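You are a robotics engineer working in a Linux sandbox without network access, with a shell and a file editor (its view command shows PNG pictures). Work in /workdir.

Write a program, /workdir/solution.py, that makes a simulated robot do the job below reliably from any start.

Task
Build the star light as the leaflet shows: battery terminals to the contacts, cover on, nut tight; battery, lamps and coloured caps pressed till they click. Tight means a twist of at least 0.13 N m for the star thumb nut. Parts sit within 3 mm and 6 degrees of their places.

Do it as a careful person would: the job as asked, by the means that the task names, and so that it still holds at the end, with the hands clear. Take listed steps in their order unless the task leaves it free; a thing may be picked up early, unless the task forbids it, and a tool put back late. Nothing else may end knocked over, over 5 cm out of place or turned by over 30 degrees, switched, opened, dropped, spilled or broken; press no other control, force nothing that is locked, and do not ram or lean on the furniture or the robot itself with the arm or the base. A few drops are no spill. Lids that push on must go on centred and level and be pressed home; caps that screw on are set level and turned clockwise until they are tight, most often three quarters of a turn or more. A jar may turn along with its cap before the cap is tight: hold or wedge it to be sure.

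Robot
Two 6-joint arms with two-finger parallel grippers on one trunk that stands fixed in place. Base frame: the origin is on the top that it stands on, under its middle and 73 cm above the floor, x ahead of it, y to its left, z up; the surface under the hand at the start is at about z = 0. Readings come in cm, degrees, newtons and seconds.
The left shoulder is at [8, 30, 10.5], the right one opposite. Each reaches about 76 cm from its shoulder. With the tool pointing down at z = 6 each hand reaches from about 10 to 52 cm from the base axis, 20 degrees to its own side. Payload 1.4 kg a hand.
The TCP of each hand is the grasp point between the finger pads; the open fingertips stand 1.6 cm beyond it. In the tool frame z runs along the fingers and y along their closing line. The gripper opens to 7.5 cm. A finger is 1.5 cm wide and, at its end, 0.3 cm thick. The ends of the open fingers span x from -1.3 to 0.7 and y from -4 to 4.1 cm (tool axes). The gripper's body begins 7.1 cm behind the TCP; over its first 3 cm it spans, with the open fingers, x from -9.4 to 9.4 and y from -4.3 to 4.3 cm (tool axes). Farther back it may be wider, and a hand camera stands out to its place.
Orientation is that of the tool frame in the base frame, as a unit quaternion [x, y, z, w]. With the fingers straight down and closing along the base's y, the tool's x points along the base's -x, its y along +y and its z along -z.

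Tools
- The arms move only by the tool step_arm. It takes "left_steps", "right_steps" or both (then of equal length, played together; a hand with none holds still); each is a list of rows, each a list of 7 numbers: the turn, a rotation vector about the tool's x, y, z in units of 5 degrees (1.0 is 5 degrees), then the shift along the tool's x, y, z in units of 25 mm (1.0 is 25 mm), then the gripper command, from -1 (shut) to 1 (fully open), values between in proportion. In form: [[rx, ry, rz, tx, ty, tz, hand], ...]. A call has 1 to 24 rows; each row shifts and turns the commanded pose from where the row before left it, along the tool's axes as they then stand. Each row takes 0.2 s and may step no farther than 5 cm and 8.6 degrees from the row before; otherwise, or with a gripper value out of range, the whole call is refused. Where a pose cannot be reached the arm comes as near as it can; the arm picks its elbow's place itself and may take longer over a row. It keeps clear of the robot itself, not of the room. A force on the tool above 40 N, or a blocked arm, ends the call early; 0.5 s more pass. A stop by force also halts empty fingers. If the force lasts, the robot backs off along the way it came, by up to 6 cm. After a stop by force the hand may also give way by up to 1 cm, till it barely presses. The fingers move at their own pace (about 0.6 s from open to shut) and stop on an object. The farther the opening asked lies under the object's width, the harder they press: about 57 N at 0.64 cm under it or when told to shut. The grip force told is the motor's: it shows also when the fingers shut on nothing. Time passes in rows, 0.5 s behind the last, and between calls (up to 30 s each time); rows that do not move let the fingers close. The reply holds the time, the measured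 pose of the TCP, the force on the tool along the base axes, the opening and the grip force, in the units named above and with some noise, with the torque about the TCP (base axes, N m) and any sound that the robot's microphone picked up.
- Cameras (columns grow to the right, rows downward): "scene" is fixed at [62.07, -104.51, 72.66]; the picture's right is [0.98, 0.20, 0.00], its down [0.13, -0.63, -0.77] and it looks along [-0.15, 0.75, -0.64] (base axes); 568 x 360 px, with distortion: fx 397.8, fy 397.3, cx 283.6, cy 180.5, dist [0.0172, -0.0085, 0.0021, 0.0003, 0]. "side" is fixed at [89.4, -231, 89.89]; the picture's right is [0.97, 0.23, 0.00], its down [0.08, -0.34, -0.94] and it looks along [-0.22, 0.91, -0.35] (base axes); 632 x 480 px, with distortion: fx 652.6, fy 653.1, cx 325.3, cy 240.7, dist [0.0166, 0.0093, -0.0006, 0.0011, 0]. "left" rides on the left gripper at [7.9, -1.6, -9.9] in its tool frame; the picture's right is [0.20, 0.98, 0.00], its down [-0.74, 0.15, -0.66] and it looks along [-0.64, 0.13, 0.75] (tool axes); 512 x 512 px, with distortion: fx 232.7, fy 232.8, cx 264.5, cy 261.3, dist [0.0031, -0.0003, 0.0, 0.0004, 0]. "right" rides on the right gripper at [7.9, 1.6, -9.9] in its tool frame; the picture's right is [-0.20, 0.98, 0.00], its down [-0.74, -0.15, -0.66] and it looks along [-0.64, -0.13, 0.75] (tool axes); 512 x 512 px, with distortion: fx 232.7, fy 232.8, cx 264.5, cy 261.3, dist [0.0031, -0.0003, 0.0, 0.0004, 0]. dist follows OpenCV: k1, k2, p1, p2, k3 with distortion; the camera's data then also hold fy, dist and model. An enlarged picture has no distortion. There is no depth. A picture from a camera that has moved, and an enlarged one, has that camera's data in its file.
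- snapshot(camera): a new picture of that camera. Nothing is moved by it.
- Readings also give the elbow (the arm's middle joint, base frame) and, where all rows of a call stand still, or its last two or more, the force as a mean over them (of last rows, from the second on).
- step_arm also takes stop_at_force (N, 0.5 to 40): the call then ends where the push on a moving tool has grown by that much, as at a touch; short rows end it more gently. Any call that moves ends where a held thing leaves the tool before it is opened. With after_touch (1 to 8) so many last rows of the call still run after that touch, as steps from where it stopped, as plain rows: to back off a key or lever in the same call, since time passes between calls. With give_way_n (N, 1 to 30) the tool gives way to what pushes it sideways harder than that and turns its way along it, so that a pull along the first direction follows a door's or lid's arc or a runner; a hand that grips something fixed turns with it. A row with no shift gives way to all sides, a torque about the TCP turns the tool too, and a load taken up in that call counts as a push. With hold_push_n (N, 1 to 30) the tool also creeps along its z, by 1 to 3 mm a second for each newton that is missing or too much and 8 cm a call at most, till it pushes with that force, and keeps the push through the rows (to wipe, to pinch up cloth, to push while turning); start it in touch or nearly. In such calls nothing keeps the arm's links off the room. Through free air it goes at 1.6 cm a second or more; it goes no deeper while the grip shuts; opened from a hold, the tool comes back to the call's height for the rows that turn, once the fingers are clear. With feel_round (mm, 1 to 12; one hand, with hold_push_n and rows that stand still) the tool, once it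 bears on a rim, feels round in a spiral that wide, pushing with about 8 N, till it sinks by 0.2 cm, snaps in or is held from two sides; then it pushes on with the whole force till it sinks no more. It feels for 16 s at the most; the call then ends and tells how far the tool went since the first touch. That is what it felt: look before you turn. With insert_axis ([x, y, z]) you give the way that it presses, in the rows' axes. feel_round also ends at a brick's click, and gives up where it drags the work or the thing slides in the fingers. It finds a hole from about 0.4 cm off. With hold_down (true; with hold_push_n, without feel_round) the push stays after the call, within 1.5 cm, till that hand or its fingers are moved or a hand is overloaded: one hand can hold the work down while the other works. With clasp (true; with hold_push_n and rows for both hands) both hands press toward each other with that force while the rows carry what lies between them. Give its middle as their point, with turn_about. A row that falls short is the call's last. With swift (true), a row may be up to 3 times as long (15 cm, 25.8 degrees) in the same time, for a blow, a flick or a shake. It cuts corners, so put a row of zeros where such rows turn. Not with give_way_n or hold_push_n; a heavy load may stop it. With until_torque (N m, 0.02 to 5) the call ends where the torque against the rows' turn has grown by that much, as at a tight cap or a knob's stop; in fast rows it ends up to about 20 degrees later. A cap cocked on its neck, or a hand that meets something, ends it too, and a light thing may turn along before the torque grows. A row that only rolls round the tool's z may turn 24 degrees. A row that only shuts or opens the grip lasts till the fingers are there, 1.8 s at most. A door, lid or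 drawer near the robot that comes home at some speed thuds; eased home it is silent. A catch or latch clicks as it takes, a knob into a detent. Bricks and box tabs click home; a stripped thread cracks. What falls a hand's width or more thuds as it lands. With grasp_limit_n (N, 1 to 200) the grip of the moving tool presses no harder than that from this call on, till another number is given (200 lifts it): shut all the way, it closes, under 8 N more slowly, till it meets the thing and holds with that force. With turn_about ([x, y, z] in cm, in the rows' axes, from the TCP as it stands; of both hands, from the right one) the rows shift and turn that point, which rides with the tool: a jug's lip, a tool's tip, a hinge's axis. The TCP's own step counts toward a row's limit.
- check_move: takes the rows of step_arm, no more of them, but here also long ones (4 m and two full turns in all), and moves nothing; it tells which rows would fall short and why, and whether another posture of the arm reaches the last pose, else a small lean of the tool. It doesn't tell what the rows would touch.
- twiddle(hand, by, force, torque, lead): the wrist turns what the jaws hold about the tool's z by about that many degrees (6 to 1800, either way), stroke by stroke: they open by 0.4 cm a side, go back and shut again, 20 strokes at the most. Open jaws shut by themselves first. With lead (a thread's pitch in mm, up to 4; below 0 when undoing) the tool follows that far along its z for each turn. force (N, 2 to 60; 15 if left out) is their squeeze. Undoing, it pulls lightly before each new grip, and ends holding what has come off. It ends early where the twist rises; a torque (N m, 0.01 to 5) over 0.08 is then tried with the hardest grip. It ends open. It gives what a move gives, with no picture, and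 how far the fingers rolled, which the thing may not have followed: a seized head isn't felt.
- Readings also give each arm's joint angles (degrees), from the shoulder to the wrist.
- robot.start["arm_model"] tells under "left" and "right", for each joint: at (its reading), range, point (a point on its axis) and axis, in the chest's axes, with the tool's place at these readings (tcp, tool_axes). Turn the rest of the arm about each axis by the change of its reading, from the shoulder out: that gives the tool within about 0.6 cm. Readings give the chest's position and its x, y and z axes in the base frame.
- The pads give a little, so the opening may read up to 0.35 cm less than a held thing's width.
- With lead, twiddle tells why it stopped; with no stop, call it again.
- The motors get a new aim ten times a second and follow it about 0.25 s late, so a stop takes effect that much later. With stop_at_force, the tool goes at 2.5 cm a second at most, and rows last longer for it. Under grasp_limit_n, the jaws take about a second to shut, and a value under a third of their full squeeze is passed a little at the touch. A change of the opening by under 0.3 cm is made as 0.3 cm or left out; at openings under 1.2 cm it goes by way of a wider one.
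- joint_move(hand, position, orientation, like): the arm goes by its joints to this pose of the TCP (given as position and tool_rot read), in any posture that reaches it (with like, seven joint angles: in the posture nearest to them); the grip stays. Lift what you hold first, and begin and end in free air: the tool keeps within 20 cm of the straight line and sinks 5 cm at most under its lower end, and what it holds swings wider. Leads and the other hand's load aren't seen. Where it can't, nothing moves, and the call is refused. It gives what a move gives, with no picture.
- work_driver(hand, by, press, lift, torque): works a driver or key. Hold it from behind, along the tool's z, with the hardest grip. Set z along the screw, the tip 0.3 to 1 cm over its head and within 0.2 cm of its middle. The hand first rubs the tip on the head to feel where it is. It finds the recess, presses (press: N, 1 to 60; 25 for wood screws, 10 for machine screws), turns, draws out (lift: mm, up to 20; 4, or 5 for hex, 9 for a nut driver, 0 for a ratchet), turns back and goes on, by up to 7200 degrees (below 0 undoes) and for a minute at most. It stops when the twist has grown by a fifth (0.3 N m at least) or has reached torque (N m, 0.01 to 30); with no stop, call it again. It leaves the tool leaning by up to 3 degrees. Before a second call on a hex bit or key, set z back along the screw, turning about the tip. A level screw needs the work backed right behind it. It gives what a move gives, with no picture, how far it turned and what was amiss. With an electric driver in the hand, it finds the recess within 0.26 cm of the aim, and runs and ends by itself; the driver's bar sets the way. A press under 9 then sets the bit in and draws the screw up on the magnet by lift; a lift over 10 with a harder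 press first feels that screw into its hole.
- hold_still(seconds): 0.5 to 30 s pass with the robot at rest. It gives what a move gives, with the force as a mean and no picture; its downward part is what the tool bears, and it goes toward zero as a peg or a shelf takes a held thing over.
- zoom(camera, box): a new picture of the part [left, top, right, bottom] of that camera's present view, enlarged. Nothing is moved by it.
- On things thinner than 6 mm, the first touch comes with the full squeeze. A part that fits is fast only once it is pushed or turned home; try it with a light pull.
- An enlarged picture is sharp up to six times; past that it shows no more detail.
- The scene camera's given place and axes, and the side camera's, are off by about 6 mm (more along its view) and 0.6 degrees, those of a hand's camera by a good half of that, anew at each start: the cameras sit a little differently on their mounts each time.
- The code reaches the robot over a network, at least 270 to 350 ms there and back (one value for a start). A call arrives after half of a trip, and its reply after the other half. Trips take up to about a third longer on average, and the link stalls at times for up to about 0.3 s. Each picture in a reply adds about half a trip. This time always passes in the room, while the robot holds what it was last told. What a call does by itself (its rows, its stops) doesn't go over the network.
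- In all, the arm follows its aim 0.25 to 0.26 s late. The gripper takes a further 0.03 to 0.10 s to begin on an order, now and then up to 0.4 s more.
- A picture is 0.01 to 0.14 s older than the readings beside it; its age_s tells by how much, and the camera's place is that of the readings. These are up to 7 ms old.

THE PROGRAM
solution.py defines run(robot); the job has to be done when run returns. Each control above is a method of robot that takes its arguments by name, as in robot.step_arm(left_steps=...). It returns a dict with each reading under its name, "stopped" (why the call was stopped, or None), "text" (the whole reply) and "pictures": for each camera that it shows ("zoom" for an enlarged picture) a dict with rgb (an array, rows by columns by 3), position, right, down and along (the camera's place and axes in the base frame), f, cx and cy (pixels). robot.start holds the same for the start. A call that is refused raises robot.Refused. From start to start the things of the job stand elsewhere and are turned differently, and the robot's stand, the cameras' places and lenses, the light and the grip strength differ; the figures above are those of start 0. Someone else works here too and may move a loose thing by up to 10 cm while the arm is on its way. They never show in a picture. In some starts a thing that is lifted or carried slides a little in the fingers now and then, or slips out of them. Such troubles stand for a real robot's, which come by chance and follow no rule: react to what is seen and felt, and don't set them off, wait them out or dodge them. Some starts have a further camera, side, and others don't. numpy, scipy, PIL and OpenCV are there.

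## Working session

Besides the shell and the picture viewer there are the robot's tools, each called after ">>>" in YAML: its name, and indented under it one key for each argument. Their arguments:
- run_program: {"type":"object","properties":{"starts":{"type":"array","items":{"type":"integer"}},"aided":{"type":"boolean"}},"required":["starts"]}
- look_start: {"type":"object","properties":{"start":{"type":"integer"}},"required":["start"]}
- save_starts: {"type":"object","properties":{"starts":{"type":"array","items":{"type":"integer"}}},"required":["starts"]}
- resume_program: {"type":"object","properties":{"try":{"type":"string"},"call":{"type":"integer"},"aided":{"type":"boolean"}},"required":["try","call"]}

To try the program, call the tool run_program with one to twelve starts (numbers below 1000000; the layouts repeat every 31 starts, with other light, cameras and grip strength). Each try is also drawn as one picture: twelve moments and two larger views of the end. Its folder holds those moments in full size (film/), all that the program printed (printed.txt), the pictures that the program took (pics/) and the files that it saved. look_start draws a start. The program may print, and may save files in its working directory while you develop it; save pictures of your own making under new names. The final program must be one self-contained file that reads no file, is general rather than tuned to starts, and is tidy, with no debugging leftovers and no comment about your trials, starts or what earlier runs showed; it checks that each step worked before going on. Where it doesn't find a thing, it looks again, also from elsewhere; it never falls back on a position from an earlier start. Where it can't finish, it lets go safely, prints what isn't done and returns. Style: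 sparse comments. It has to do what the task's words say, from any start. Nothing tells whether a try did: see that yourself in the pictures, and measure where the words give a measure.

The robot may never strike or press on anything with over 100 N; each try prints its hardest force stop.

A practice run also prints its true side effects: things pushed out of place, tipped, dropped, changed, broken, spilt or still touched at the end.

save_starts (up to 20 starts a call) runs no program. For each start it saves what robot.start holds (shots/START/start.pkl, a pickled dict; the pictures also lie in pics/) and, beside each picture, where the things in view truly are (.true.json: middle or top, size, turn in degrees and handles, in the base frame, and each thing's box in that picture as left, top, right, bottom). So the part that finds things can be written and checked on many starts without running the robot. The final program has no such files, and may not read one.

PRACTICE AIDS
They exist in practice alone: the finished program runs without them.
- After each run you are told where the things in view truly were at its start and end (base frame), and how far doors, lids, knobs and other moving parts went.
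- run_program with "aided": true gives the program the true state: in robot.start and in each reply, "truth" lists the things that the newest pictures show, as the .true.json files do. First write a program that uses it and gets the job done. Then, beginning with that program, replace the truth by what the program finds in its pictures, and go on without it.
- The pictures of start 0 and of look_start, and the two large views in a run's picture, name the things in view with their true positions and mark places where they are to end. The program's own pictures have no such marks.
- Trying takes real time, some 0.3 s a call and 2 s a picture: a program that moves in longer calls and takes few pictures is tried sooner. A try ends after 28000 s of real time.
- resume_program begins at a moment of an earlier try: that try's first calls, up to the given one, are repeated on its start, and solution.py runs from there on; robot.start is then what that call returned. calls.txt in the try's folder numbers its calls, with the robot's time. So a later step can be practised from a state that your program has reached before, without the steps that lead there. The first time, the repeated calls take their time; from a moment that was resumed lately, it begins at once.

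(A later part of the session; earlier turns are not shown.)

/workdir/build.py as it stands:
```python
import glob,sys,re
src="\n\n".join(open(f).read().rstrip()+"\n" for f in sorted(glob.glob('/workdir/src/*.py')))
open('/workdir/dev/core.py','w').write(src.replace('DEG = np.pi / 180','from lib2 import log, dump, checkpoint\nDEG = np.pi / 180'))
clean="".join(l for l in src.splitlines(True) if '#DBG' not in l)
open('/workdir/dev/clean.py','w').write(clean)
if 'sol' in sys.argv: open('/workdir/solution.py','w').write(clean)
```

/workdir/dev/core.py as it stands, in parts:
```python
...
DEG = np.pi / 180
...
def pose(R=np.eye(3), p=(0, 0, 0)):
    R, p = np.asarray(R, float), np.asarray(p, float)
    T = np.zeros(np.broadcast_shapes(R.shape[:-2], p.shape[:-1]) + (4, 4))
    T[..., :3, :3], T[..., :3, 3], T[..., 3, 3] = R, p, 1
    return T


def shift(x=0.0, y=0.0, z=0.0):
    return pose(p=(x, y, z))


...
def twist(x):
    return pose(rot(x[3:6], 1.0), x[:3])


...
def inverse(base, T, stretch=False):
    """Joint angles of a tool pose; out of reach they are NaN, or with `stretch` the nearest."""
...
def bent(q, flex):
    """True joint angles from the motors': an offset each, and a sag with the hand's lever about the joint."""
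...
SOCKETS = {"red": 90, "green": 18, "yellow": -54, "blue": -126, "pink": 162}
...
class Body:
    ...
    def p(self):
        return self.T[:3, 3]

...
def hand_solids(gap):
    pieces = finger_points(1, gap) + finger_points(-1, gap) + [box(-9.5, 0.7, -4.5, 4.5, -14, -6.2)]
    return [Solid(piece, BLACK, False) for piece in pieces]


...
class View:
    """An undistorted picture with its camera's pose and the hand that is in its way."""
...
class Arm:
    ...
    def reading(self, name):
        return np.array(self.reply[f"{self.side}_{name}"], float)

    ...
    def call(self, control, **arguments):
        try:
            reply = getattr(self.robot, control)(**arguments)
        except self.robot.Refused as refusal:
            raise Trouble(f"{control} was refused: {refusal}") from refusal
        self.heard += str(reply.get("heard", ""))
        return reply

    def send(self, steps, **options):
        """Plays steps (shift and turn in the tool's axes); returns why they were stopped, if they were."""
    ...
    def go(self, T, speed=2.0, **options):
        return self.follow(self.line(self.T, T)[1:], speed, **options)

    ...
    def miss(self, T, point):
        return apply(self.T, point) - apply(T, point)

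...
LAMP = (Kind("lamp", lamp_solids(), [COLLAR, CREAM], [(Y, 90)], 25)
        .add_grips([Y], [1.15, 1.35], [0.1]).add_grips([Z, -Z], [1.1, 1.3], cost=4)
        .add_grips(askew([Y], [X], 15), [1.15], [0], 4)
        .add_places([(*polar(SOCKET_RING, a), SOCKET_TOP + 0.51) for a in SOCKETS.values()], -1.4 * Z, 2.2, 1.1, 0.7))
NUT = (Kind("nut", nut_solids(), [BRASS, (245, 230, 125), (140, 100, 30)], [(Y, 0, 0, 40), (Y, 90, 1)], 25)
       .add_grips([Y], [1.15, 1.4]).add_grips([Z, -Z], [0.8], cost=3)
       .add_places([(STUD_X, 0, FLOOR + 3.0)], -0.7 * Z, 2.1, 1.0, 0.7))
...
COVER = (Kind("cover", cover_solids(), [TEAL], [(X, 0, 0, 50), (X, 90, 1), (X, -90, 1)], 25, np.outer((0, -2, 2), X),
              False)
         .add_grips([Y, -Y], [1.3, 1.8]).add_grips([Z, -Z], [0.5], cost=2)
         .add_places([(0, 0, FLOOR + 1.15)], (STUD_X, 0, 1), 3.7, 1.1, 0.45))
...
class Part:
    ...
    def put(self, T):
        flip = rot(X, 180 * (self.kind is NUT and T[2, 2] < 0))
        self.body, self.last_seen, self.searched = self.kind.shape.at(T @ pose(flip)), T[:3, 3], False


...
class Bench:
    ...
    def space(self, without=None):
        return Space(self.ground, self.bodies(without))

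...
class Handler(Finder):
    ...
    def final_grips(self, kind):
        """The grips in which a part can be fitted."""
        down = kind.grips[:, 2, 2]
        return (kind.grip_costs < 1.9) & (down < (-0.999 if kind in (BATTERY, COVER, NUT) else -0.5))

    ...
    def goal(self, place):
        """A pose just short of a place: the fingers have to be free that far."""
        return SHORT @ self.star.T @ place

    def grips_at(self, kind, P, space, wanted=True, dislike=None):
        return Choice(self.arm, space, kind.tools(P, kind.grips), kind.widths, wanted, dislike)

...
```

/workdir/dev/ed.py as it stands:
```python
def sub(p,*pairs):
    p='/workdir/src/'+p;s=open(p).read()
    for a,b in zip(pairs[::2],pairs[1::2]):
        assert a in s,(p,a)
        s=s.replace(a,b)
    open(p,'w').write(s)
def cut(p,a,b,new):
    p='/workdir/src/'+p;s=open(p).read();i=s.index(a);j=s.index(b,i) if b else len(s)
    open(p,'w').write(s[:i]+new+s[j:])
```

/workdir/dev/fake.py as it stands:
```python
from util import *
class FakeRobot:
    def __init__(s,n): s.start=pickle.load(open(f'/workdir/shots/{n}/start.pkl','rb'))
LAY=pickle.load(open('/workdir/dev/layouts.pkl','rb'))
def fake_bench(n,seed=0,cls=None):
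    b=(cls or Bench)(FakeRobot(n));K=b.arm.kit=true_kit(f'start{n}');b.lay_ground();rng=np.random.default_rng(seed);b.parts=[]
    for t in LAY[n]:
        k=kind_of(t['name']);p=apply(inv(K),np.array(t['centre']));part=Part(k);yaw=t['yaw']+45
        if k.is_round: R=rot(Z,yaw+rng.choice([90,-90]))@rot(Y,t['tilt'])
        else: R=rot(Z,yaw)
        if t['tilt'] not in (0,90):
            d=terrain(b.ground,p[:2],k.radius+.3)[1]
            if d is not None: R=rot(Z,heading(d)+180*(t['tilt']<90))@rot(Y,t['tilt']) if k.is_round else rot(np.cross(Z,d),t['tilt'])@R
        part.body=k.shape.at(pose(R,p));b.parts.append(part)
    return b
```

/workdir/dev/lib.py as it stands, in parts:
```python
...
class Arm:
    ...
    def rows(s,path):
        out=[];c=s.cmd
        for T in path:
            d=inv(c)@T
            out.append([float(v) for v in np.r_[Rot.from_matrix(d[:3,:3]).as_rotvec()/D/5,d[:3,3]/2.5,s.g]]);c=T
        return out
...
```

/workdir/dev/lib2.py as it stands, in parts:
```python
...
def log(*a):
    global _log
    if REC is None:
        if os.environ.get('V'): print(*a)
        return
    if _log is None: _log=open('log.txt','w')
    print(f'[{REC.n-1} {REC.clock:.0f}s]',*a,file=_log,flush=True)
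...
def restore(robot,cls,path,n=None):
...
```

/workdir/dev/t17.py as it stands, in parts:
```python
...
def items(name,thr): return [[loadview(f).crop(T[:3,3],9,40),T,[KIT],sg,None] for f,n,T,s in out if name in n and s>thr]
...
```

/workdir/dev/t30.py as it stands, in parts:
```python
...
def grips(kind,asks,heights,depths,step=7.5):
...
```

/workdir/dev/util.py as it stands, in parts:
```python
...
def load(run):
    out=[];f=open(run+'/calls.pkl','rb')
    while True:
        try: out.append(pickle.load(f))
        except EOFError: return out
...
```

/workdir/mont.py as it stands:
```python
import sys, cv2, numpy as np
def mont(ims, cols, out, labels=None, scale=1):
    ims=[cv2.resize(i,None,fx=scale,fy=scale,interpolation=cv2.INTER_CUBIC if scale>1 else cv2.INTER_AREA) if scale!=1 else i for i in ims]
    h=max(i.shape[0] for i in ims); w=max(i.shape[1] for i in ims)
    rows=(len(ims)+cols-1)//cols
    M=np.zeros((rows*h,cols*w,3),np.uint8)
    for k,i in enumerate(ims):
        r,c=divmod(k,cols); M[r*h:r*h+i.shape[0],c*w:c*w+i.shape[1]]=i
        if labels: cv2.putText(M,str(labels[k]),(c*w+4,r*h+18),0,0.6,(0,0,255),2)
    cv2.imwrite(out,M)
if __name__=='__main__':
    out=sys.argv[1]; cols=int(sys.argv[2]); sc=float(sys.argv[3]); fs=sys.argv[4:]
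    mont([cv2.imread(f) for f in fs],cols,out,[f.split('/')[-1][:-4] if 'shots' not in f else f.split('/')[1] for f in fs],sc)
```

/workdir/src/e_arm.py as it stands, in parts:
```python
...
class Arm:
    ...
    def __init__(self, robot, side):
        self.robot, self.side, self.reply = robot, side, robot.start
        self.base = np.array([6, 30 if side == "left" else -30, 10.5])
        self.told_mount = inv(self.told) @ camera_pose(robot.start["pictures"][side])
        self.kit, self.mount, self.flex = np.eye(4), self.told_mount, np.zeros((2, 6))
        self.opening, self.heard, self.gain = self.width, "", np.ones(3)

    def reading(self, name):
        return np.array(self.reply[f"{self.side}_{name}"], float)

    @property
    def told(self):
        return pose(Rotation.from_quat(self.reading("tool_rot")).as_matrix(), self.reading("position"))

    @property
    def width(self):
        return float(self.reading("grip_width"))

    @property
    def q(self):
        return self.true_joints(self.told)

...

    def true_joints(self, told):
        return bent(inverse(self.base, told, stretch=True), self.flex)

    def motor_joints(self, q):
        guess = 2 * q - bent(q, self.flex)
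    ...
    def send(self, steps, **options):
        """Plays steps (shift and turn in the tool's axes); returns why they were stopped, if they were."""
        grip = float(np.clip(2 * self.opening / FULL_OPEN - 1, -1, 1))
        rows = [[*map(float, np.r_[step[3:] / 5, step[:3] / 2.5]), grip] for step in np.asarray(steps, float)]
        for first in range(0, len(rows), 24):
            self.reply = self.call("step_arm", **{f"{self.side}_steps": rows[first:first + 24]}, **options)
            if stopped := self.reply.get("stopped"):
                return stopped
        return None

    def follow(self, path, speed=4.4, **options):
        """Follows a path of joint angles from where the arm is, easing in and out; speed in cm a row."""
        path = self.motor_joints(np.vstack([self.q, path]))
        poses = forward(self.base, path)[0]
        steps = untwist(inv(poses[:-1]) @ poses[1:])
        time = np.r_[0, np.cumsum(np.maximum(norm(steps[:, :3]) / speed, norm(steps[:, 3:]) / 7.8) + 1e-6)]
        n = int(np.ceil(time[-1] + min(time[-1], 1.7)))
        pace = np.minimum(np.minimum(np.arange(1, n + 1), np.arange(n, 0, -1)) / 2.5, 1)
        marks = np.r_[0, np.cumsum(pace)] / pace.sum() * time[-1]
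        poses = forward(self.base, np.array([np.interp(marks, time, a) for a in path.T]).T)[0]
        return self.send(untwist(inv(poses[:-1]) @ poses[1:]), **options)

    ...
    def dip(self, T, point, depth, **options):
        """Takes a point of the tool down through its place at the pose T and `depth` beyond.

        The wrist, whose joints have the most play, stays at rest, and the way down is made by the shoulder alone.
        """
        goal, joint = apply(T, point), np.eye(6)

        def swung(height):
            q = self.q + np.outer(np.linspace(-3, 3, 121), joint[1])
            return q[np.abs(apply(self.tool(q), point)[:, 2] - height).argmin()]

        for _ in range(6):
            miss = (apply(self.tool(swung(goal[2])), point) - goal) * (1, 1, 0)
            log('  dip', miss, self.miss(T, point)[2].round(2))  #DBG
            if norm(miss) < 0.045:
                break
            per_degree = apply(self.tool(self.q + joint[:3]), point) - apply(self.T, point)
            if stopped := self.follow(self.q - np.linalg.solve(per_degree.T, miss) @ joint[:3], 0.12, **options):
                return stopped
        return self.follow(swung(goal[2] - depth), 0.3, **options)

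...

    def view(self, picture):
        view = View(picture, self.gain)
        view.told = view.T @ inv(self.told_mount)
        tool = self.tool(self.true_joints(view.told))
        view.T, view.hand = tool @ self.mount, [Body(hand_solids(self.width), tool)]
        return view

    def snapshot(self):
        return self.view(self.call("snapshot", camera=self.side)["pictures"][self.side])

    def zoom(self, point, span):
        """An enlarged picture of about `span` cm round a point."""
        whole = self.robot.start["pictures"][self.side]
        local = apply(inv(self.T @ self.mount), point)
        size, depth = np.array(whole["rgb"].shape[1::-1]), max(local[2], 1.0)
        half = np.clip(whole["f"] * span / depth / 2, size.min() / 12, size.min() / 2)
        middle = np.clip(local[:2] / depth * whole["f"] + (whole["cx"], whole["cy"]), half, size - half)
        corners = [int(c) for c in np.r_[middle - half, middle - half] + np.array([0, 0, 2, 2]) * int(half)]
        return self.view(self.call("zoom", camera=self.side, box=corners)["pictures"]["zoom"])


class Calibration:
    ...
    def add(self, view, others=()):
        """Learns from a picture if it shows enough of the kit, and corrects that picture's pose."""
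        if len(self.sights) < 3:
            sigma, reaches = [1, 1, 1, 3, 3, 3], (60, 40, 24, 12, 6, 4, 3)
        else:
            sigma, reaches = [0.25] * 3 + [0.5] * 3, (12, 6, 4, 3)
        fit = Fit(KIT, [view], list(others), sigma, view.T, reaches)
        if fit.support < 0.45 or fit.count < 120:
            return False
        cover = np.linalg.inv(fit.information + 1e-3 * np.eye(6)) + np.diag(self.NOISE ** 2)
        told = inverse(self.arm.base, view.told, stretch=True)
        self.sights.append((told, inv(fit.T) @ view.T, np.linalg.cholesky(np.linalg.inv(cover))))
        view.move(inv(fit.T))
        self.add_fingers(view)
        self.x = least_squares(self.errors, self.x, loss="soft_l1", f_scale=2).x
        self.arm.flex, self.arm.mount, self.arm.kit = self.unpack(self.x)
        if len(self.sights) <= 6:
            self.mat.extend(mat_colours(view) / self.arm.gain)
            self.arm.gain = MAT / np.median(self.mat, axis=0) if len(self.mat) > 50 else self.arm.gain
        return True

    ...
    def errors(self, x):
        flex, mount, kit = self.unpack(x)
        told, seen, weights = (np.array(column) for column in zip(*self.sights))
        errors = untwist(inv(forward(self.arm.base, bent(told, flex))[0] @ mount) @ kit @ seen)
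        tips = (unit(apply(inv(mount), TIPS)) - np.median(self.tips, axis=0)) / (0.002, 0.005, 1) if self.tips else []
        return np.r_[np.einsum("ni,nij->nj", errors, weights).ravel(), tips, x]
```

View /workdir/m.png

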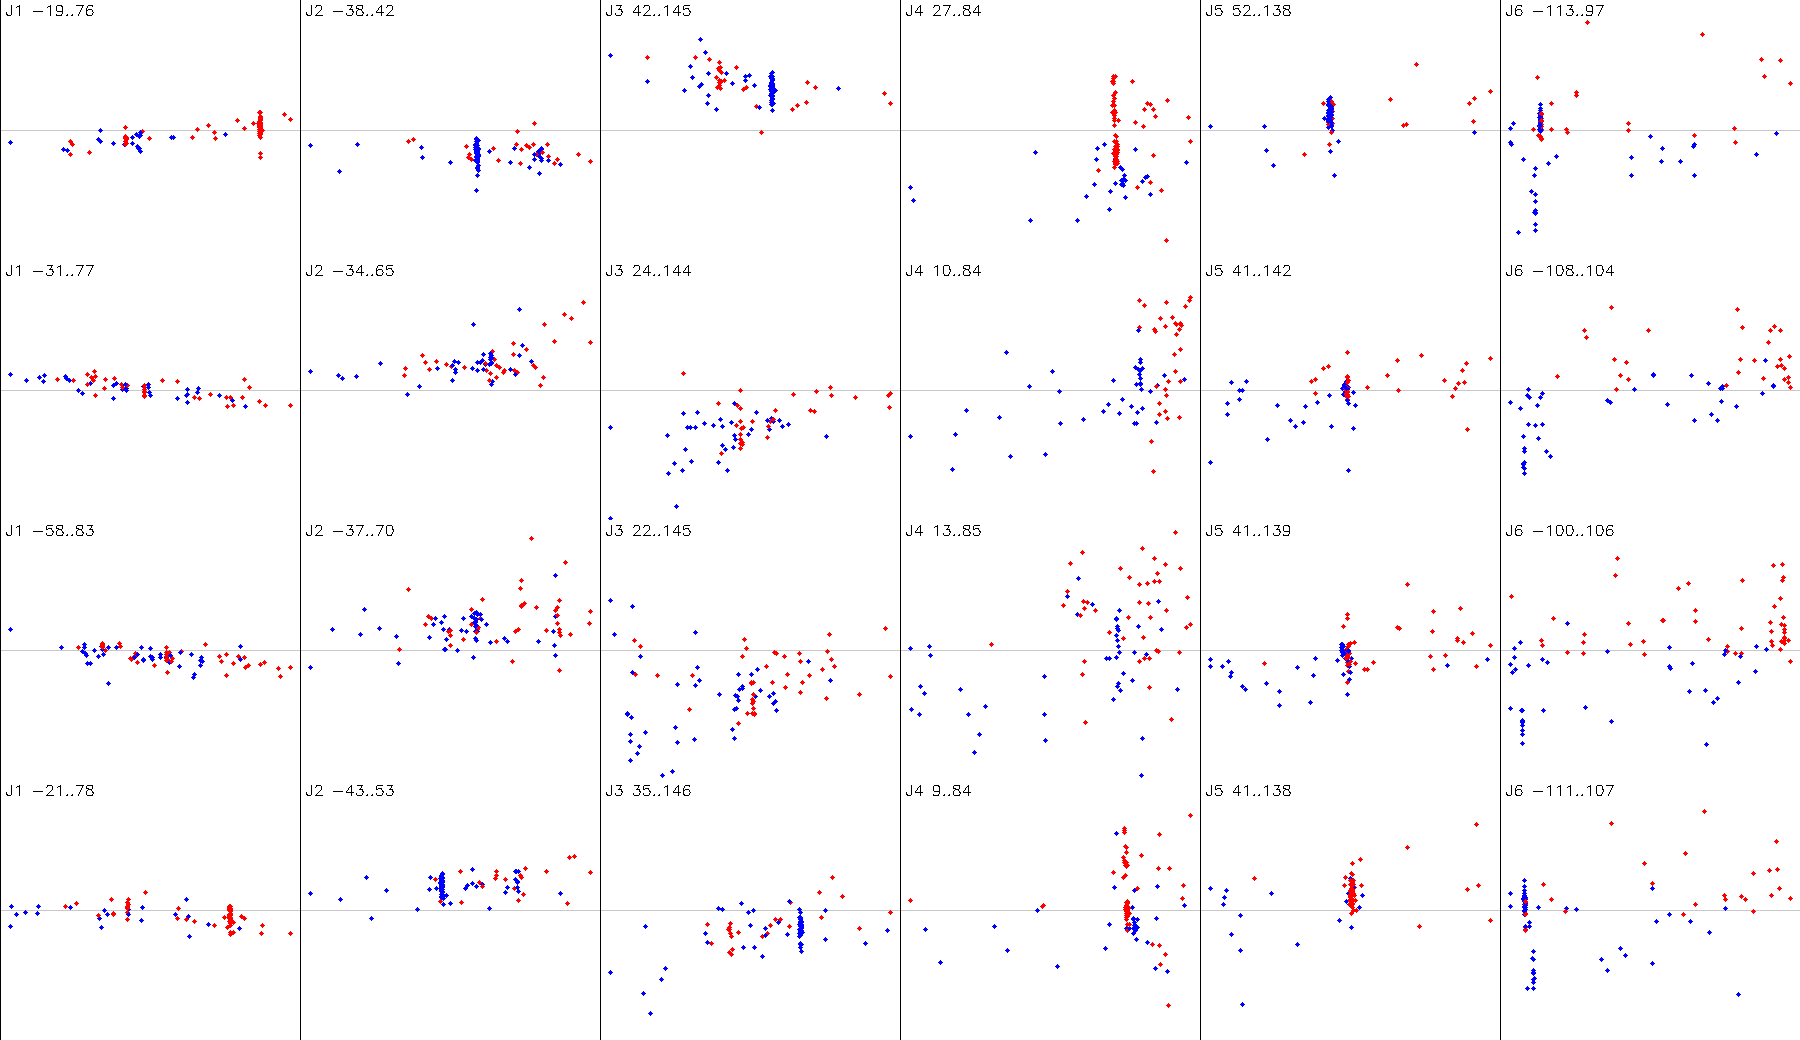

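```bash
cd /workdir && cat > dev/t40.py <<'E'
from util import *
base=np.array([6,-30,10.5]);run=sys.argv[1];lo,hi=map(int,sys.argv[2:4]);prev=None
for n,name,kw,d in load('/workdir/runs/'+run):
    if 'right_position' not in d: continue
    T=pose(Rotation.from_quat(d['right_tool_rot']).as_matrix(),d['right_position']);q=inverse(base,T,True)
    if prev is not None and lo<=n<=hi and 'right_steps' in kw:
        C=prev.copy()
        for r in np.array(kw['right_steps']): C=C@twist(np.r_[r[3:6]*2.5,r[:3]*5])
        print(n,len(kw['right_steps']),'asked',inverse(base,C,True)-inverse(base,prev,True),'got',q-inverse(base,prev,True),{k:v for k,v in kw.items() if k not in('right_steps','insert_axis')},bool(d.get('stopped')))
    prev=T
E
cd dev && python3 t40.py 026_start1 1 38
```

```text
(no output)
```

```bash
cd /workdir/dev && python3 t40.py 026_start1 62 100; python3 t40.py 023_start1 349 359
```

```text
62 1 asked [ 0.08 -0.18 -1.19  1.36 -0.    0.08] got [ 0.04  0.01 -0.79  0.62  0.    0.04] {} False
63 2 asked [ 0.05 -0.13  0.18  0.    0.   -0.  ] got [-0.05 -0.04  0.01  0.03 -0.16 -0.05] {'stop_at_force': 6} False
64 2 asked [ 0.02 -0.1   0.14  0.    0.   -0.  ] got [ 0.03 -0.04  0.03  0.01 -0.    0.03] {'stop_at_force': 6} False
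65 1 asked [-0.01 -0.08  0.11  0.    0.   -0.  ] got [ 0.11 -0.01  0.1   0.07 -0.01  0.1 ] {'stop_at_force': 6} False
66 2 asked [-0.12  0.05 -0.07 -0.   -0.   -0.  ] got [-0.14 -0.01 -0.01  0.02  0.   -0.04] {'stop_at_force': 6} False
67 1 asked [ 0.03  0.06 -0.09 -0.   -0.    0.  ] got [-0.01  0.07 -0.12  0.13  0.08  0.03] {'stop_at_force': 6} False
68 2 asked [ 0.08  0.07 -0.1  -0.   -0.    0.  ] got [ 0.03 -0.06  0.1  -0.12 -0.08 -0.02] {'stop_at_force': 6} False
69 4 asked [ 0.    1.    0.    0.01  0.   -0.  ] got [-0.04  0.67 -0.35  0.25 -0.09 -0.16] {'stop_at_force': 6} True
71 1 asked [ 0.05 -0.05 -1.23  1.28 -0.    0.05] got [ 0.19  0.12 -1.43  1.23  0.07  0.19] {} False
72 2 asked [-0.09 -0.05  0.07  0.    0.   -0.  ] got [-0.19 -0.05  0.03  0.2   0.01 -0.2 ] {'stop_at_force': 6} False
73 2 asked [ 0.1   0.08 -0.12 -0.   -0.    0.  ] got [ 0.15 -0.05  0.07 -0.02 -0.01  0.15] {'stop_at_force': 6} False
74 2 asked [-0.05  0.13 -0.19 -0.   -0.    0.  ] got [ 0.05  0.06 -0.36  0.3  -0.    0.05] {'stop_at_force': 6} False
75 2 asked [-0.1   0.1  -0.14 -0.   -0.   -0.  ] got [-0.18  0.15 -0.11  0.05 -0.07 -0.18] {'stop_at_force': 6} False
76 5 asked [ 0.    1.55  0.    0.01  0.   -0.  ] got [ 0.11  1.43 -0.01 -0.36  0.06  0.14] {'stop_at_force': 6} False
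78 1 asked [ 0.09 -2.09  1.2  -0.89  0.19  0.08] got [-0.09 -1.63  1.28 -0.62  0.02 -0.22] {} False
79 4 asked [ 0.09  0.33 -0.48 -0.   -0.    0.  ] got [ 0.16  0.13 -0.49  0.12  0.08  0.17] {'stop_at_force': 6} False
80 1 asked [-0.03  0.08 -0.11 -0.   -0.    0.  ] got [-0.05  0.06 -0.1   0.05  0.   -0.05] {'stop_at_force': 6} False
81 5 asked [ 0.    1.15  0.    0.01  0.   -0.  ] got [-0.08  0.83 -0.35  0.49 -0.02  0.06] {'stop_at_force': 6} True
83 1 asked [ 0.19 -1.33  0.64 -0.86  0.1   0.17] got [-0.01 -0.64  0.04 -0.13 -0.07 -0.05] {} False
84 3 asked [ 0.12  0.18 -0.27 -0.   -0.    0.  ] got [ 0.18 -0.06  0.08 -0.27 -0.08 -0.03] {'stop_at_force': 6} False
85 2 asked [-0.11  0.06 -0.08 -0.   -0.   -0.  ] got [-0.11  0.05 -0.14  0.09  0.   -0.01] {'stop_at_force': 6} False
86 5 asked [ 0.    1.2   0.    0.01  0.   -0.  ] got [ 0.06  0.8   0.06 -0.22 -0.01 -0.06] {'stop_at_force': 6} False
88 1 asked [-0.02 -0.14 -1.39  1.52  0.   -0.02] got [ 0.06  0.11 -1.34  0.82  0.08  0.17] {} False
89 4 asked [-0.03 -0.32  0.47  0.    0.   -0.  ] got [ 0.01 -0.03  0.21  0.23  0.08 -0.1 ] {'stop_at_force': 6} False
90 4 asked [ 0.    1.05  0.    0.01  0.   -0.  ] got [-0.04  0.3   0.32 -0.05 -0.09 -0.05] {'stop_at_force': 6} False
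92 1 asked [ 0.13 -1.53  0.94 -1.21  0.18  0.37] got [ 0.   -0.47  0.27 -0.12  0.    0.  ] {} False
93 4 asked [ 0.03  0.37 -0.54 -0.   -0.    0.  ] got [ 0.01 -0.14 -0.16 -0.36  0.01  0.13] {'stop_at_force': 6} False
94 4 asked [ 0.    1.05  0.    0.01  0.   -0.  ] got [0.03 0.81 0.08 0.   0.06 0.17] {'stop_at_force': 6} False
96 1 asked [-0.27 -2.1   1.29 -0.89  0.12 -0.28] got [-0.29 -1.77  1.23 -0.67 -0.05 -0.06] {} False
97 3 asked [-0.05  0.26 -0.37 -0.   -0.    0.  ] got [-0.08 -0.11 -0.06 -0.32  0.01 -0.08] {'stop_at_force': 6} False
98 5 asked [ 0.    1.3   0.    0.01  0.   -0.  ] got [ 0.24  1.54 -0.56  0.23  0.05  0.23] {'stop_at_force': 6} False
100 1 asked [ 0.25 -0.74 -0.82  1.56 -0.01  0.25] got [ 0.15 -0.66 -0.04  0.45 -0.08 -0.07] {} False
349 22 asked [-96.24  -6.71  14.35  13.26 -87.92  -6.76] got [-96.44  -7.5   13.86  15.64 -86.69  -6.61] {} False
350 2 asked [ 0.2   1.38  1.56 -4.03 -1.22 -0.16] got [ 0.1   1.55  1.45 -4.45 -1.28  0.03] {} False
354 1 asked [-0.01  0.09  0.85 -0.93  0.   -0.01] got [ 0.01  0.2   0.63 -0.95  0.04  0.06] {'stop_at_force': 15} False
355 1 asked [ 0.    0.05  0.78 -0.83 -0.    0.  ] got [ 0.02 -0.01  0.89 -0.95 -0.1   0.03] {'stop_at_force': 15} False
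356 2 asked [-0.07  0.08 -0.13 -0.   -0.   -0.  ] got [-0.01  0.26 -0.03 -0.23  0.   -0.02] {'stop_at_force': 8} False
357 5 asked [ 0.    1.45  0.    0.01  0.   -0.  ] got [-0.14  1.32  0.06 -0.17 -0.29 -0.15] {'stop_at_force': 8} False
358 1 asked [-0.02  0.4   0.49 -0.88  0.   -0.03] got [-0.05  0.38  0.22 -0.48 -0.01 -0.01] {'stop_at_force': 8} False
359 6 asked [0. 0. 0. 0. 0. 0.] got [-0.07  0.59  0.32 -0.37 -1.43 -0.14] {'hold_push_n': 5} False
```

```bash
cd /workdir && cat > solution.py <<'E'
import sys; sys.path.insert(0,'/workdir/dev')
from exp import *
def run(robot):
    b=restore(robot,Builder,'/workdir/runs/023_start1/cp47.pkl',61);a=b.arm
    tip=np.array([0,0,2.3]);T0=shift(0,0,2.5)@a.T
    def st(tag): log(tag,a.miss(T0,tip),inverse(a.base,a.told),a.reading('joint angles')[[0,1,3,4,5,6]])
    def hold(): a.reply=a.call('hold_still',seconds=.5);st('  hold')
    a.go(T0);st('up');hold();hold();hold()
    for _ in range(3): a.send(np.zeros((1,6)));st('zero')
    for _ in range(3): a.send(np.zeros((1,6)),stop_at_force=8);st('zero+f')
    for d in [.05]*6+[-.05]*6: a.send([(0,d,0,0,0,0)]);st(f'y {d}')
    hold()
    for d in [.05]*6+[-.05]*6: a.send([(d,0,0,0,0,0)]);st(f'x {d}')
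    hold()
    for d in [.3]*3+[-.3]*3: a.send([(0,0,d,0,0,0)]);st(f'z {d}');hold()
    for d in [.3]*3+[-.3]*3: a.send([(0,0,d,0,0,0)],stop_at_force=8);st(f'zf {d}');hold()
E
```

```text
(no output)
```

>>> resume_program:
  try: "023_start1"
  call: 61

```text
start 1: the program ran to its end; ended at 179 s after 60 calls; force stops 0; side effects: wk battery is still touched; picture: runs/027_start1/film.png
truly, at the start (base frame, cm): star battery cover middle [25.5, 4.0, 2.1], turned 128.0 degrees; block battery middle [15.8, -4.7, 1.8], turned -141.0 degrees; star thumb nut middle [18.0, -13.3, 1.6], turned 26.0 degrees; push-in lamp middle [20.5, -1.1, 1.7], turned -64.0 degrees; red lamp cap middle [50.7, -41.9, 2.8], turned -103.0 degrees; push-in lamp middle [35.2, -0.6, 1.7], turned -36.0 degrees; green lamp cap middle [52.9, -34.4, 2.8], turned 146.0 degrees; push-in lamp middle [20.0, -6.5, 1.7], turned -16.0 degrees; yellow lamp cap middle [59.0, -29.5, 2.8], turned -13.0 degrees; push-in lamp middle [32.8, 18.8, 0.8], turned 74.0 degrees; blue lamp cap middle [55.6, -47.4, 2.8], turned -100.0 degrees; push-in lamp middle [26.7, 10.2, 1.7], turned -99.0 degrees; pink lamp cap middle [68.9, -36.5, 2.8], turned 176.0 degrees; kraft party bag middle [45.8, 23.3, 6.5]; star light case middle [43.6, -17.2, 3.3], turned -45.0 degrees; star light kit board middle [43.3, -17.5, 1.1], turned -45.0 degrees
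truly, at the end (base frame, cm): star battery cover middle [25.5, 4.0, 2.1], turned 128.0 degrees; block battery middle [41.8, -17.9, 5.9], turned -45.0 degrees; star thumb nut middle [18.0, -13.3, 1.6], turned 26.0 degrees; push-in lamp middle [20.5, -1.2, 1.7], turned -66.0 degrees; red lamp cap middle [50.7, -41.9, 2.8], turned -103.0 degrees; push-in lamp middle [35.3, -0.6, 1.7], turned -38.0 degrees; green lamp cap middle [52.9, -34.4, 2.8], turned 146.0 degrees; push-in lamp middle [20.1, -6.5, 1.7], turned -11.0 degrees; yellow lamp cap middle [59.0, -29.5, 2.8], turned -13.0 degrees; push-in lamp middle [32.8, 18.8, 0.8], turned 74.0 degrees; blue lamp cap middle [55.6, -47.4, 2.8], turned -100.0 degrees; push-in lamp middle [26.7, 10.1, 1.7], turned -96.0 degrees; pink lamp cap middle [68.9, -36.5, 2.8], turned 176.0 degrees; star light case middle [43.6, -17.2, 3.3], turned -45.0 degrees; star light kit board middle [43.3, -17.5, 1.1], turned -45.0 degrees; favour box middle [10.5, 58.2, 3.3], turned 50.0 degrees
```

```bash
cd /workdir && sed 's/  */ /g' runs/027_start1/log.txt | cut -d' ' -f3- | sed 's/\[ /[/g' | cut -d']' -f1,2
```

```text
up [0.09 0.22 -0.42] [24.35 22.24 89.11 70.5 88.43 -112.71
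hold [0.01 0.09 -0.35] [24.36 22.13 89.08 70.88 88.35 -112.71
hold [0.01 0.1 -0.34] [24.35 22.15 89.03 70.91 88.35 -112.72
hold [0.02 0.11 -0.33] [24.42 22.17 89. 70.92 88.51 -112.65
zero [0.02 0.11 -0.32] [24.42 22.17 88.98 70.94 88.51 -112.65
zero [0.02 0.11 -0.31] [24.38 22.09 89.06 70.86 88.43 -112.68
zero [0.03 0.12 -0.3 ] [24.37 22.1 89.01 70.89 88.43 -112.69
zero+f [0.02 0.12 -0.3 ] [24.39 22.11 89. 70.89 88.43 -112.67
zero+f [0.02 0.14 -0.31] [24.4 22.15 88.98 70.88 88.43 -112.67
zero+f [0.03 0.14 -0.31] [24.39 22.17 88.95 70.89 88.43 -112.67
y 0.05 [0.11 0.12 -0.3 ] [24.26 22.19 88.9 70.92 88.43 -112.7 
y 0.05 [0.08 0.08 -0.32] [24.29 22.09 89.08 70.84 88.43 -112.67
y 0.05 [0.08 -0.06 -0.35] [24.18 21.89 89.41 70.78 88.35 -112.68
y 0.05 [0.08 -0.06 -0.33] [24.18 21.89 89.37 70.83 88.35 -112.68
y 0.05 [0.08 -0.07 -0.32] [24.16 21.88 89.36 70.85 88.35 -112.69
y 0.05 [0.02 -0.19 -0.32] [24.18 21.56 89.8 70.73 88.35 -112.78
y -0.05 [0.03 -0.21 -0.33] [24.2 21.62 89.75 70.79 88.43 -112.65
y -0.05 [0.03 -0.21 -0.32] [24.2 21.62 89.73 70.82 88.43 -112.65
y -0.05 [-0.02 -0.19 -0.33] [24.28 21.61 89.77 70.79 88.43 -112.68
y -0.05 [-0.03 -0.19 -0.33] [24.3 21.62 89.75 70.79 88.43 -112.66
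y -0.05 [0.08 -0.06 -0.22] [24.21 21.77 89.3 70.94 88.43 -112.75
y -0.05 [0.09 0.01 -0.18] [24.23 21.74 89.25 70.85 88.44 -112.72
hold [0.09 0.01 -0.17] [24.2 21.66 89.33 70.77 88.36 -112.76
x 0.05 [0.09 0.03 -0.17] [24.21 21.69 89.29 70.78 88.36 -112.75
x 0.05 [0.09 0.03 -0.16] [24.2 21.71 89.24 70.81 88.36 -112.75
x 0.05 [0.14 0.01 -0.2 ] [24.16 21.81 89.2 70.83 88.44 -112.69
x 0.05 [0.19 0. -0.2 ] [24.09 21.86 89.13 70.85 88.44 -112.61
x 0.05 [0.26 -0.03 -0.23] [23.97 21.84 89.22 70.78 88.44 -112.73
x 0.05 [0.26 -0.03 -0.23] [23.97 21.86 89.19 70.79 88.44 -112.73
x -0.05 [0.26 -0.03 -0.23] [23.97 21.86 89.19 70.79 88.44 -112.73
x -0.05 [0.27 0.07 -0.17] [23.97 21.97 88.91 70.89 88.36 -112.73
x -0.05 [0.2 0.12 -0.16] [24.14 21.91 88.98 70.79 88.44 -112.7 
x -0.05 [0.19 0.04 -0.21] [24.1 21.93 89.06 70.86 88.44 -112.74
x -0.05 [0.15 0.07 -0.19] [24.18 21.94 88.99 70.91 88.44 -112.67
x -0.05 [0.09 0.08 -0.19] [24.27 21.89 89.06 70.89 88.43 -112.68
hold [0.08 0.07 -0.19] [24.28 21.87 89.09 70.88 88.43 -112.67
z 0.3 [-0.05 -0.21 -0.5 ] [24.28 21.83 89.83 70.75 88.35 -112.69
hold [-0.06 -0.21 -0.51] [24.29 21.84 89.83 70.73 88.35 -112.67
z 0.3 [-0.03 -0.26 -0.77] [24.21 22. 90.2 70.37 88.35 -112.76
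hold [-0.02 -0.22 -0.78] [24.22 21.93 90.33 70.15 88.35 -112.74
z 0.3 [-0.03 -0.18 -0.94] [24.31 21.97 90.66 69.7 88.43 -112.65
hold [-0.03 -0.14 -0.99] [24.28 21.99 90.74 69.52 88.35 -112.68
z -0.3 [-0.01 -0.12 -0.92] [24.27 21.86 90.77 69.46 88.35 -112.69
hold [-0. -0.08 -0.88] [24.28 21.77 90.8 69.35 88.35 -112.68
z -0.3 [0.06 0.02 -0.64] [24.29 21.87 90.13 69.85 88.43 -112.66
hold [0.04 -0.01 -0.63] [24.25 21.89 90.06 69.97 88.35 -112.71
z -0.3 [0. 0.07 -0.34] [24.39 21.83 89.5 70.52 88.43 -112.68
hold [-0.01 0.04 -0.32] [24.35 21.82 89.44 70.66 88.35 -112.71
zf 0.3 [0.02 -0.05 -0.41] [24.26 21.88 89.56 70.64 88.35 -112.7 
hold [0.02 -0.05 -0.42] [24.26 21.88 89.58 70.62 88.35 -112.7 
zf 0.3 [-0.02 -0.14 -0.58] [24.26 21.87 89.97 70.41 88.35 -112.7 
hold [-0.03 -0.1 -0.62] [24.3 21.94 89.96 70.35 88.35 -112.77
zf 0.3 [-0.1 -0.11 -0.87] [24.44 22. 90.45 69.87 88.43 -112.77
hold [-0.1 -0.06 -0.9 ] [24.42 22.05 90.45 69.75 88.35 -112.75
zf -0.3 [-0.02 0. -0.81] [24.31 21.97 90.35 69.69 88.27 -112.76
hold [-0.01 0.01 -0.8 ] [24.3 21.99 90.3 69.72 88.27 -112.77
zf -0.3 [0.1 0.11 -0.56] [24.23 21.96 89.81 70. 88.36 -112.83
hold [0.05 0.09 -0.47] [24.29 22.02 89.51 70.39 88.35 -112.78
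zf -0.3 [0.08 0.07 -0.31] [24.24 21.98 89.2 70.74 88.35 -112.71
hold [0.02 0.07 -0.29] [24.28 21.99 89.13 70.89 88.27 -112.78
```

```bash
cd /workdir && python3 - <<'E'
import sys;sys.path.insert(0,'dev')
from ed import *
sub('e_arm.py','''        self.opening, self.heard, self.gain = self.width, "", np.ones(3)
''','''        self.opening, self.heard, self.gain, self.at_rest = self.width, "", np.ones(3), False
''','''            self.reply = self.call("step_arm", **{f"{self.side}_steps": rows[first:first + 24]}, **options)
''','''            self.reply = self.call("step_arm", **{f"{self.side}_steps": rows[first:first + 24]}, **options)
            self.at_rest = False
''','''    def follow(self, path''','''    def rest(self):
        """Waits for the wrist, which creeps on after a move, and reads the pose anew."""
        if not self.at_rest:
            self.reply, self.at_rest = self.call("hold_still", seconds=0.5), True

    def follow(self, path''','''        for _ in range(6):
            miss =''','''        self.rest()
        for _ in range(6):
            miss =''')
cut('e_arm.py','    def view(self, picture):','    def zoom(','''    def view(self, picture):
        """Pictures are placed by the tool's reading, so that seeing and moving share their errors."""
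        view = View(picture, self.gain)
        view.T, view.hand = self.T @ self.mount, [Body(hand_solids(self.width), self.T)]
        return view

    def snapshot(self):
        self.rest()
        return self.view(self.call("snapshot", camera=self.side)["pictures"][self.side])

''')
sub('e_arm.py','''        whole = self.robot.start["pictures"][self.side]
''','''        self.rest()
        whole = self.robot.start["pictures"][self.side]
''','''inverse(self.arm.base, view.told, stretch=True)''','''inverse(self.arm.base, self.arm.told, stretch=True)''',
'''    @property
    def q(self):
        return self.true_joints(self.told)
''','''    @property
    def q(self):
        return bent(inverse(self.base, self.told, stretch=True), self.flex)
''','''    def true_joints(self, told):
        return bent(inverse(self.base, told, stretch=True), self.flex)

''','')
E
cat dev/ed.py; grep -n "true_joints\|\.told\b" src/*.py; python3 build.py; cat > dev/t41.py <<'E'
from fake import *
for n in (0,13,17):
    b=fake_bench(n,cls=Builder);a=b.arm;a.reply=dict(a.reply,right_position=[35,-18,15],right_tool_rot=[0,1,0,0])
    b.parts=[];P=lambda k,pl:(p:=Part(k),setattr(p,'place',pl),p.put(pl),b.parts.append(p))
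    P(COVER,COVER.places[0]);P(NUT,NUT.places[0])
    fg=b.final_grips(LAMP);ang=(np.arctan2(LAMP.grips[:,0,2],LAMP.grips[:,2,2])/DEG)%360;print(n,ang[fg].round())
    for full in (0,1):
      for name,pl in zip(SOCKETS,LAMP.places):
        del b.parts[2:]
        if full: [P(LAMP,q) for q in LAMP.places if q is not pl]
        c=b.grips_at(LAMP,b.goal(pl),b.space(),fg).cost;i=np.nonzero(fg&(LAMP.grip_costs<.1))[0];i=i[np.argsort(ang[i])]
        if name=='red' and not full: print('      ',ang[i].round())
        print('  ',full,name[:4],c[i].round(1))
E
cd dev; python3 t41.py
```

```text
def sub(p,*pairs):
    p='/workdir/src/'+p;s=open(p).read()
    for a,b in zip(pairs[::2],pairs[1::2]):
        assert a in s,(p,a)
        s=s.replace(a,b)
    open(p,'w').write(s)
def cut(p,a,b,new):
    p='/workdir/src/'+p;s=open(p).read();i=s.index(a);j=s.index(b,i) if b else len(s)
    open(p,'w').write(s[:i]+new+s[j:])
src/e_arm.py:18:        self.told_mount = inv(self.told) @ camera_pose(robot.start["pictures"][side])
src/e_arm.py:35:        return bent(inverse(self.base, self.told, stretch=True), self.flex)
src/e_arm.py:199:        told = inverse(self.arm.base, self.arm.told, stretch=True)
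0 [135. 150. 165. 180. 195. 210. 225. 240. 130. 140. 220. 230. 135. 150. 165. 180. 195. 210. 225. 240. 130. 140. 220. 230.]
       [130. 135. 140. 150. 165. 180. 195. 210. 220. 225. 230. 240.]
   0 red [0.7 0.6 0.5 0.3 0.2 1.1 0.3 0.5 4.  inf inf inf]
   0 gree [0.7 0.6 0.5 0.3 0.1 0.7 0.2 0.4 0.5 0.6 2.6 inf]
   0 yell [0.7 0.6 0.5 0.3 0.2 0.1 0.2 0.4 0.5 2.5 4.1 inf]
   0 blue [0.7 0.6 0.5 0.3 0.2 0.1 0.1 0.3 0.6 0.6 2.7 inf]
   0 pink [0.7 0.6 0.5 0.3 0.1 0.1 0.2 0.4 0.6 1.2 3.3 inf]
   1 red [0.7 0.6 0.5 0.3 0.2 1.1 0.3 0.5 4.  inf inf inf]
   1 gree [0.7 0.6 0.5 0.3 0.1 0.7 0.2 0.4 0.5 0.6 2.6 inf]
   1 yell [0.7 0.6 0.5 0.3 0.2 0.1 0.2 0.4 0.5 2.5 4.1 inf]
   1 blue [0.7 0.6 0.5 0.3 0.2 0.1 0.1 0.4 0.6 0.6 2.7 inf]
   1 pink [0.7 0.6 0.5 0.3 0.1 0.1 0.2 0.4 0.6 1.2 3.3 inf]
13 [135. 150. 165. 180. 195. 210. 225. 240. 130. 140. 220. 230. 135. 150. 165. 180. 195. 210. 225. 240. 130. 140. 220. 230.]
       [130. 135. 140. 150. 165. 180. 195. 210. 220. 225. 230. 240.]
   0 red [0.7 0.6 0.5 0.3 0.1 0.2 0.2 0.5 0.9 inf inf inf]
   0 gree [0.7 0.6 0.5 0.3 0.1 0.2 0.2 0.4 0.5 0.6 2.6 inf]
   0 yell [0.7 0.6 0.5 0.3 0.2 0.1 0.2 0.4 0.6 1.9 4.2 inf]
   0 blue [0.7 0.6 0.5 0.4 0.2 0.1 0.2 0.3 0.6 0.6 2.4 inf]
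   0 pink [0.7 0.6 0.5 0.3 0.2 0.1 0.2 0.4 0.6 1.  2.9 inf]
   1 red [0.7 0.6 0.5 0.3 0.1 0.2 0.2 0.5 0.9 inf inf inf]
   1 gree [0.7 0.6 0.5 0.3 0.1 0.2 0.2 0.4 0.5 0.6 2.6 inf]
   1 yell [0.7 0.6 0.5 0.3 0.2 0.1 0.2 0.4 0.6 1.9 4.2 inf]
   1 blue [0.7 0.6 0.5 0.4 0.2 0.1 0.2 0.4 0.6 0.6 2.4 inf]
   1 pink [0.7 0.6 0.5 0.3 0.2 0.1 0.2 0.4 0.6 1.  2.9 inf]
17 [135. 150. 165. 180. 195. 210. 225. 240. 130. 140. 220. 230. 135. 150. 165. 180. 195. 210. 225. 240. 130. 140. 220. 230.]
       [130. 135. 140. 150. 165. 180. 195. 210. 220. 225. 230. 240.]
   0 red [0.7 0.6 0.5 0.3 0.1 0.1 0.2 0.5 0.6 inf inf inf]
   0 gree [0.7 0.6 0.5 0.3 0.1 0.1 0.2 0.4 0.6 0.7 2.8 inf]
   0 yell [0.7 0.6 0.5 0.3 0.2 0.1 0.2 0.5 0.6 0.7 2.5 inf]
   0 blue [0.7 0.6 0.6 0.4 0.2 0.1 0.2 0.4 0.6 0.7 1.5 inf]
   0 pink [0.7 0.6 0.5 0.4 0.2 0.1 0.1 0.4 0.6 0.8 2.8 inf]
   1 red [0.7 0.6 0.5 0.3 0.1 0.1 0.2 0.5 0.6 inf inf inf]
   1 gree [0.7 0.6 0.5 0.3 0.1 0.1 0.2 0.4 0.6 0.7 2.8 inf]
   1 yell [0.7 0.6 0.5 0.3 0.2 0.1 0.2 0.5 0.6 0.7 2.5 inf]
   1 blue [0.7 0.6 0.6 0.4 0.2 0.1 0.2 0.4 0.6 0.7 1.5 inf]
   1 pink [0.7 0.6 0.5 0.4 0.2 0.1 0.1 0.4 0.6 0.8 2.8 inf]
```

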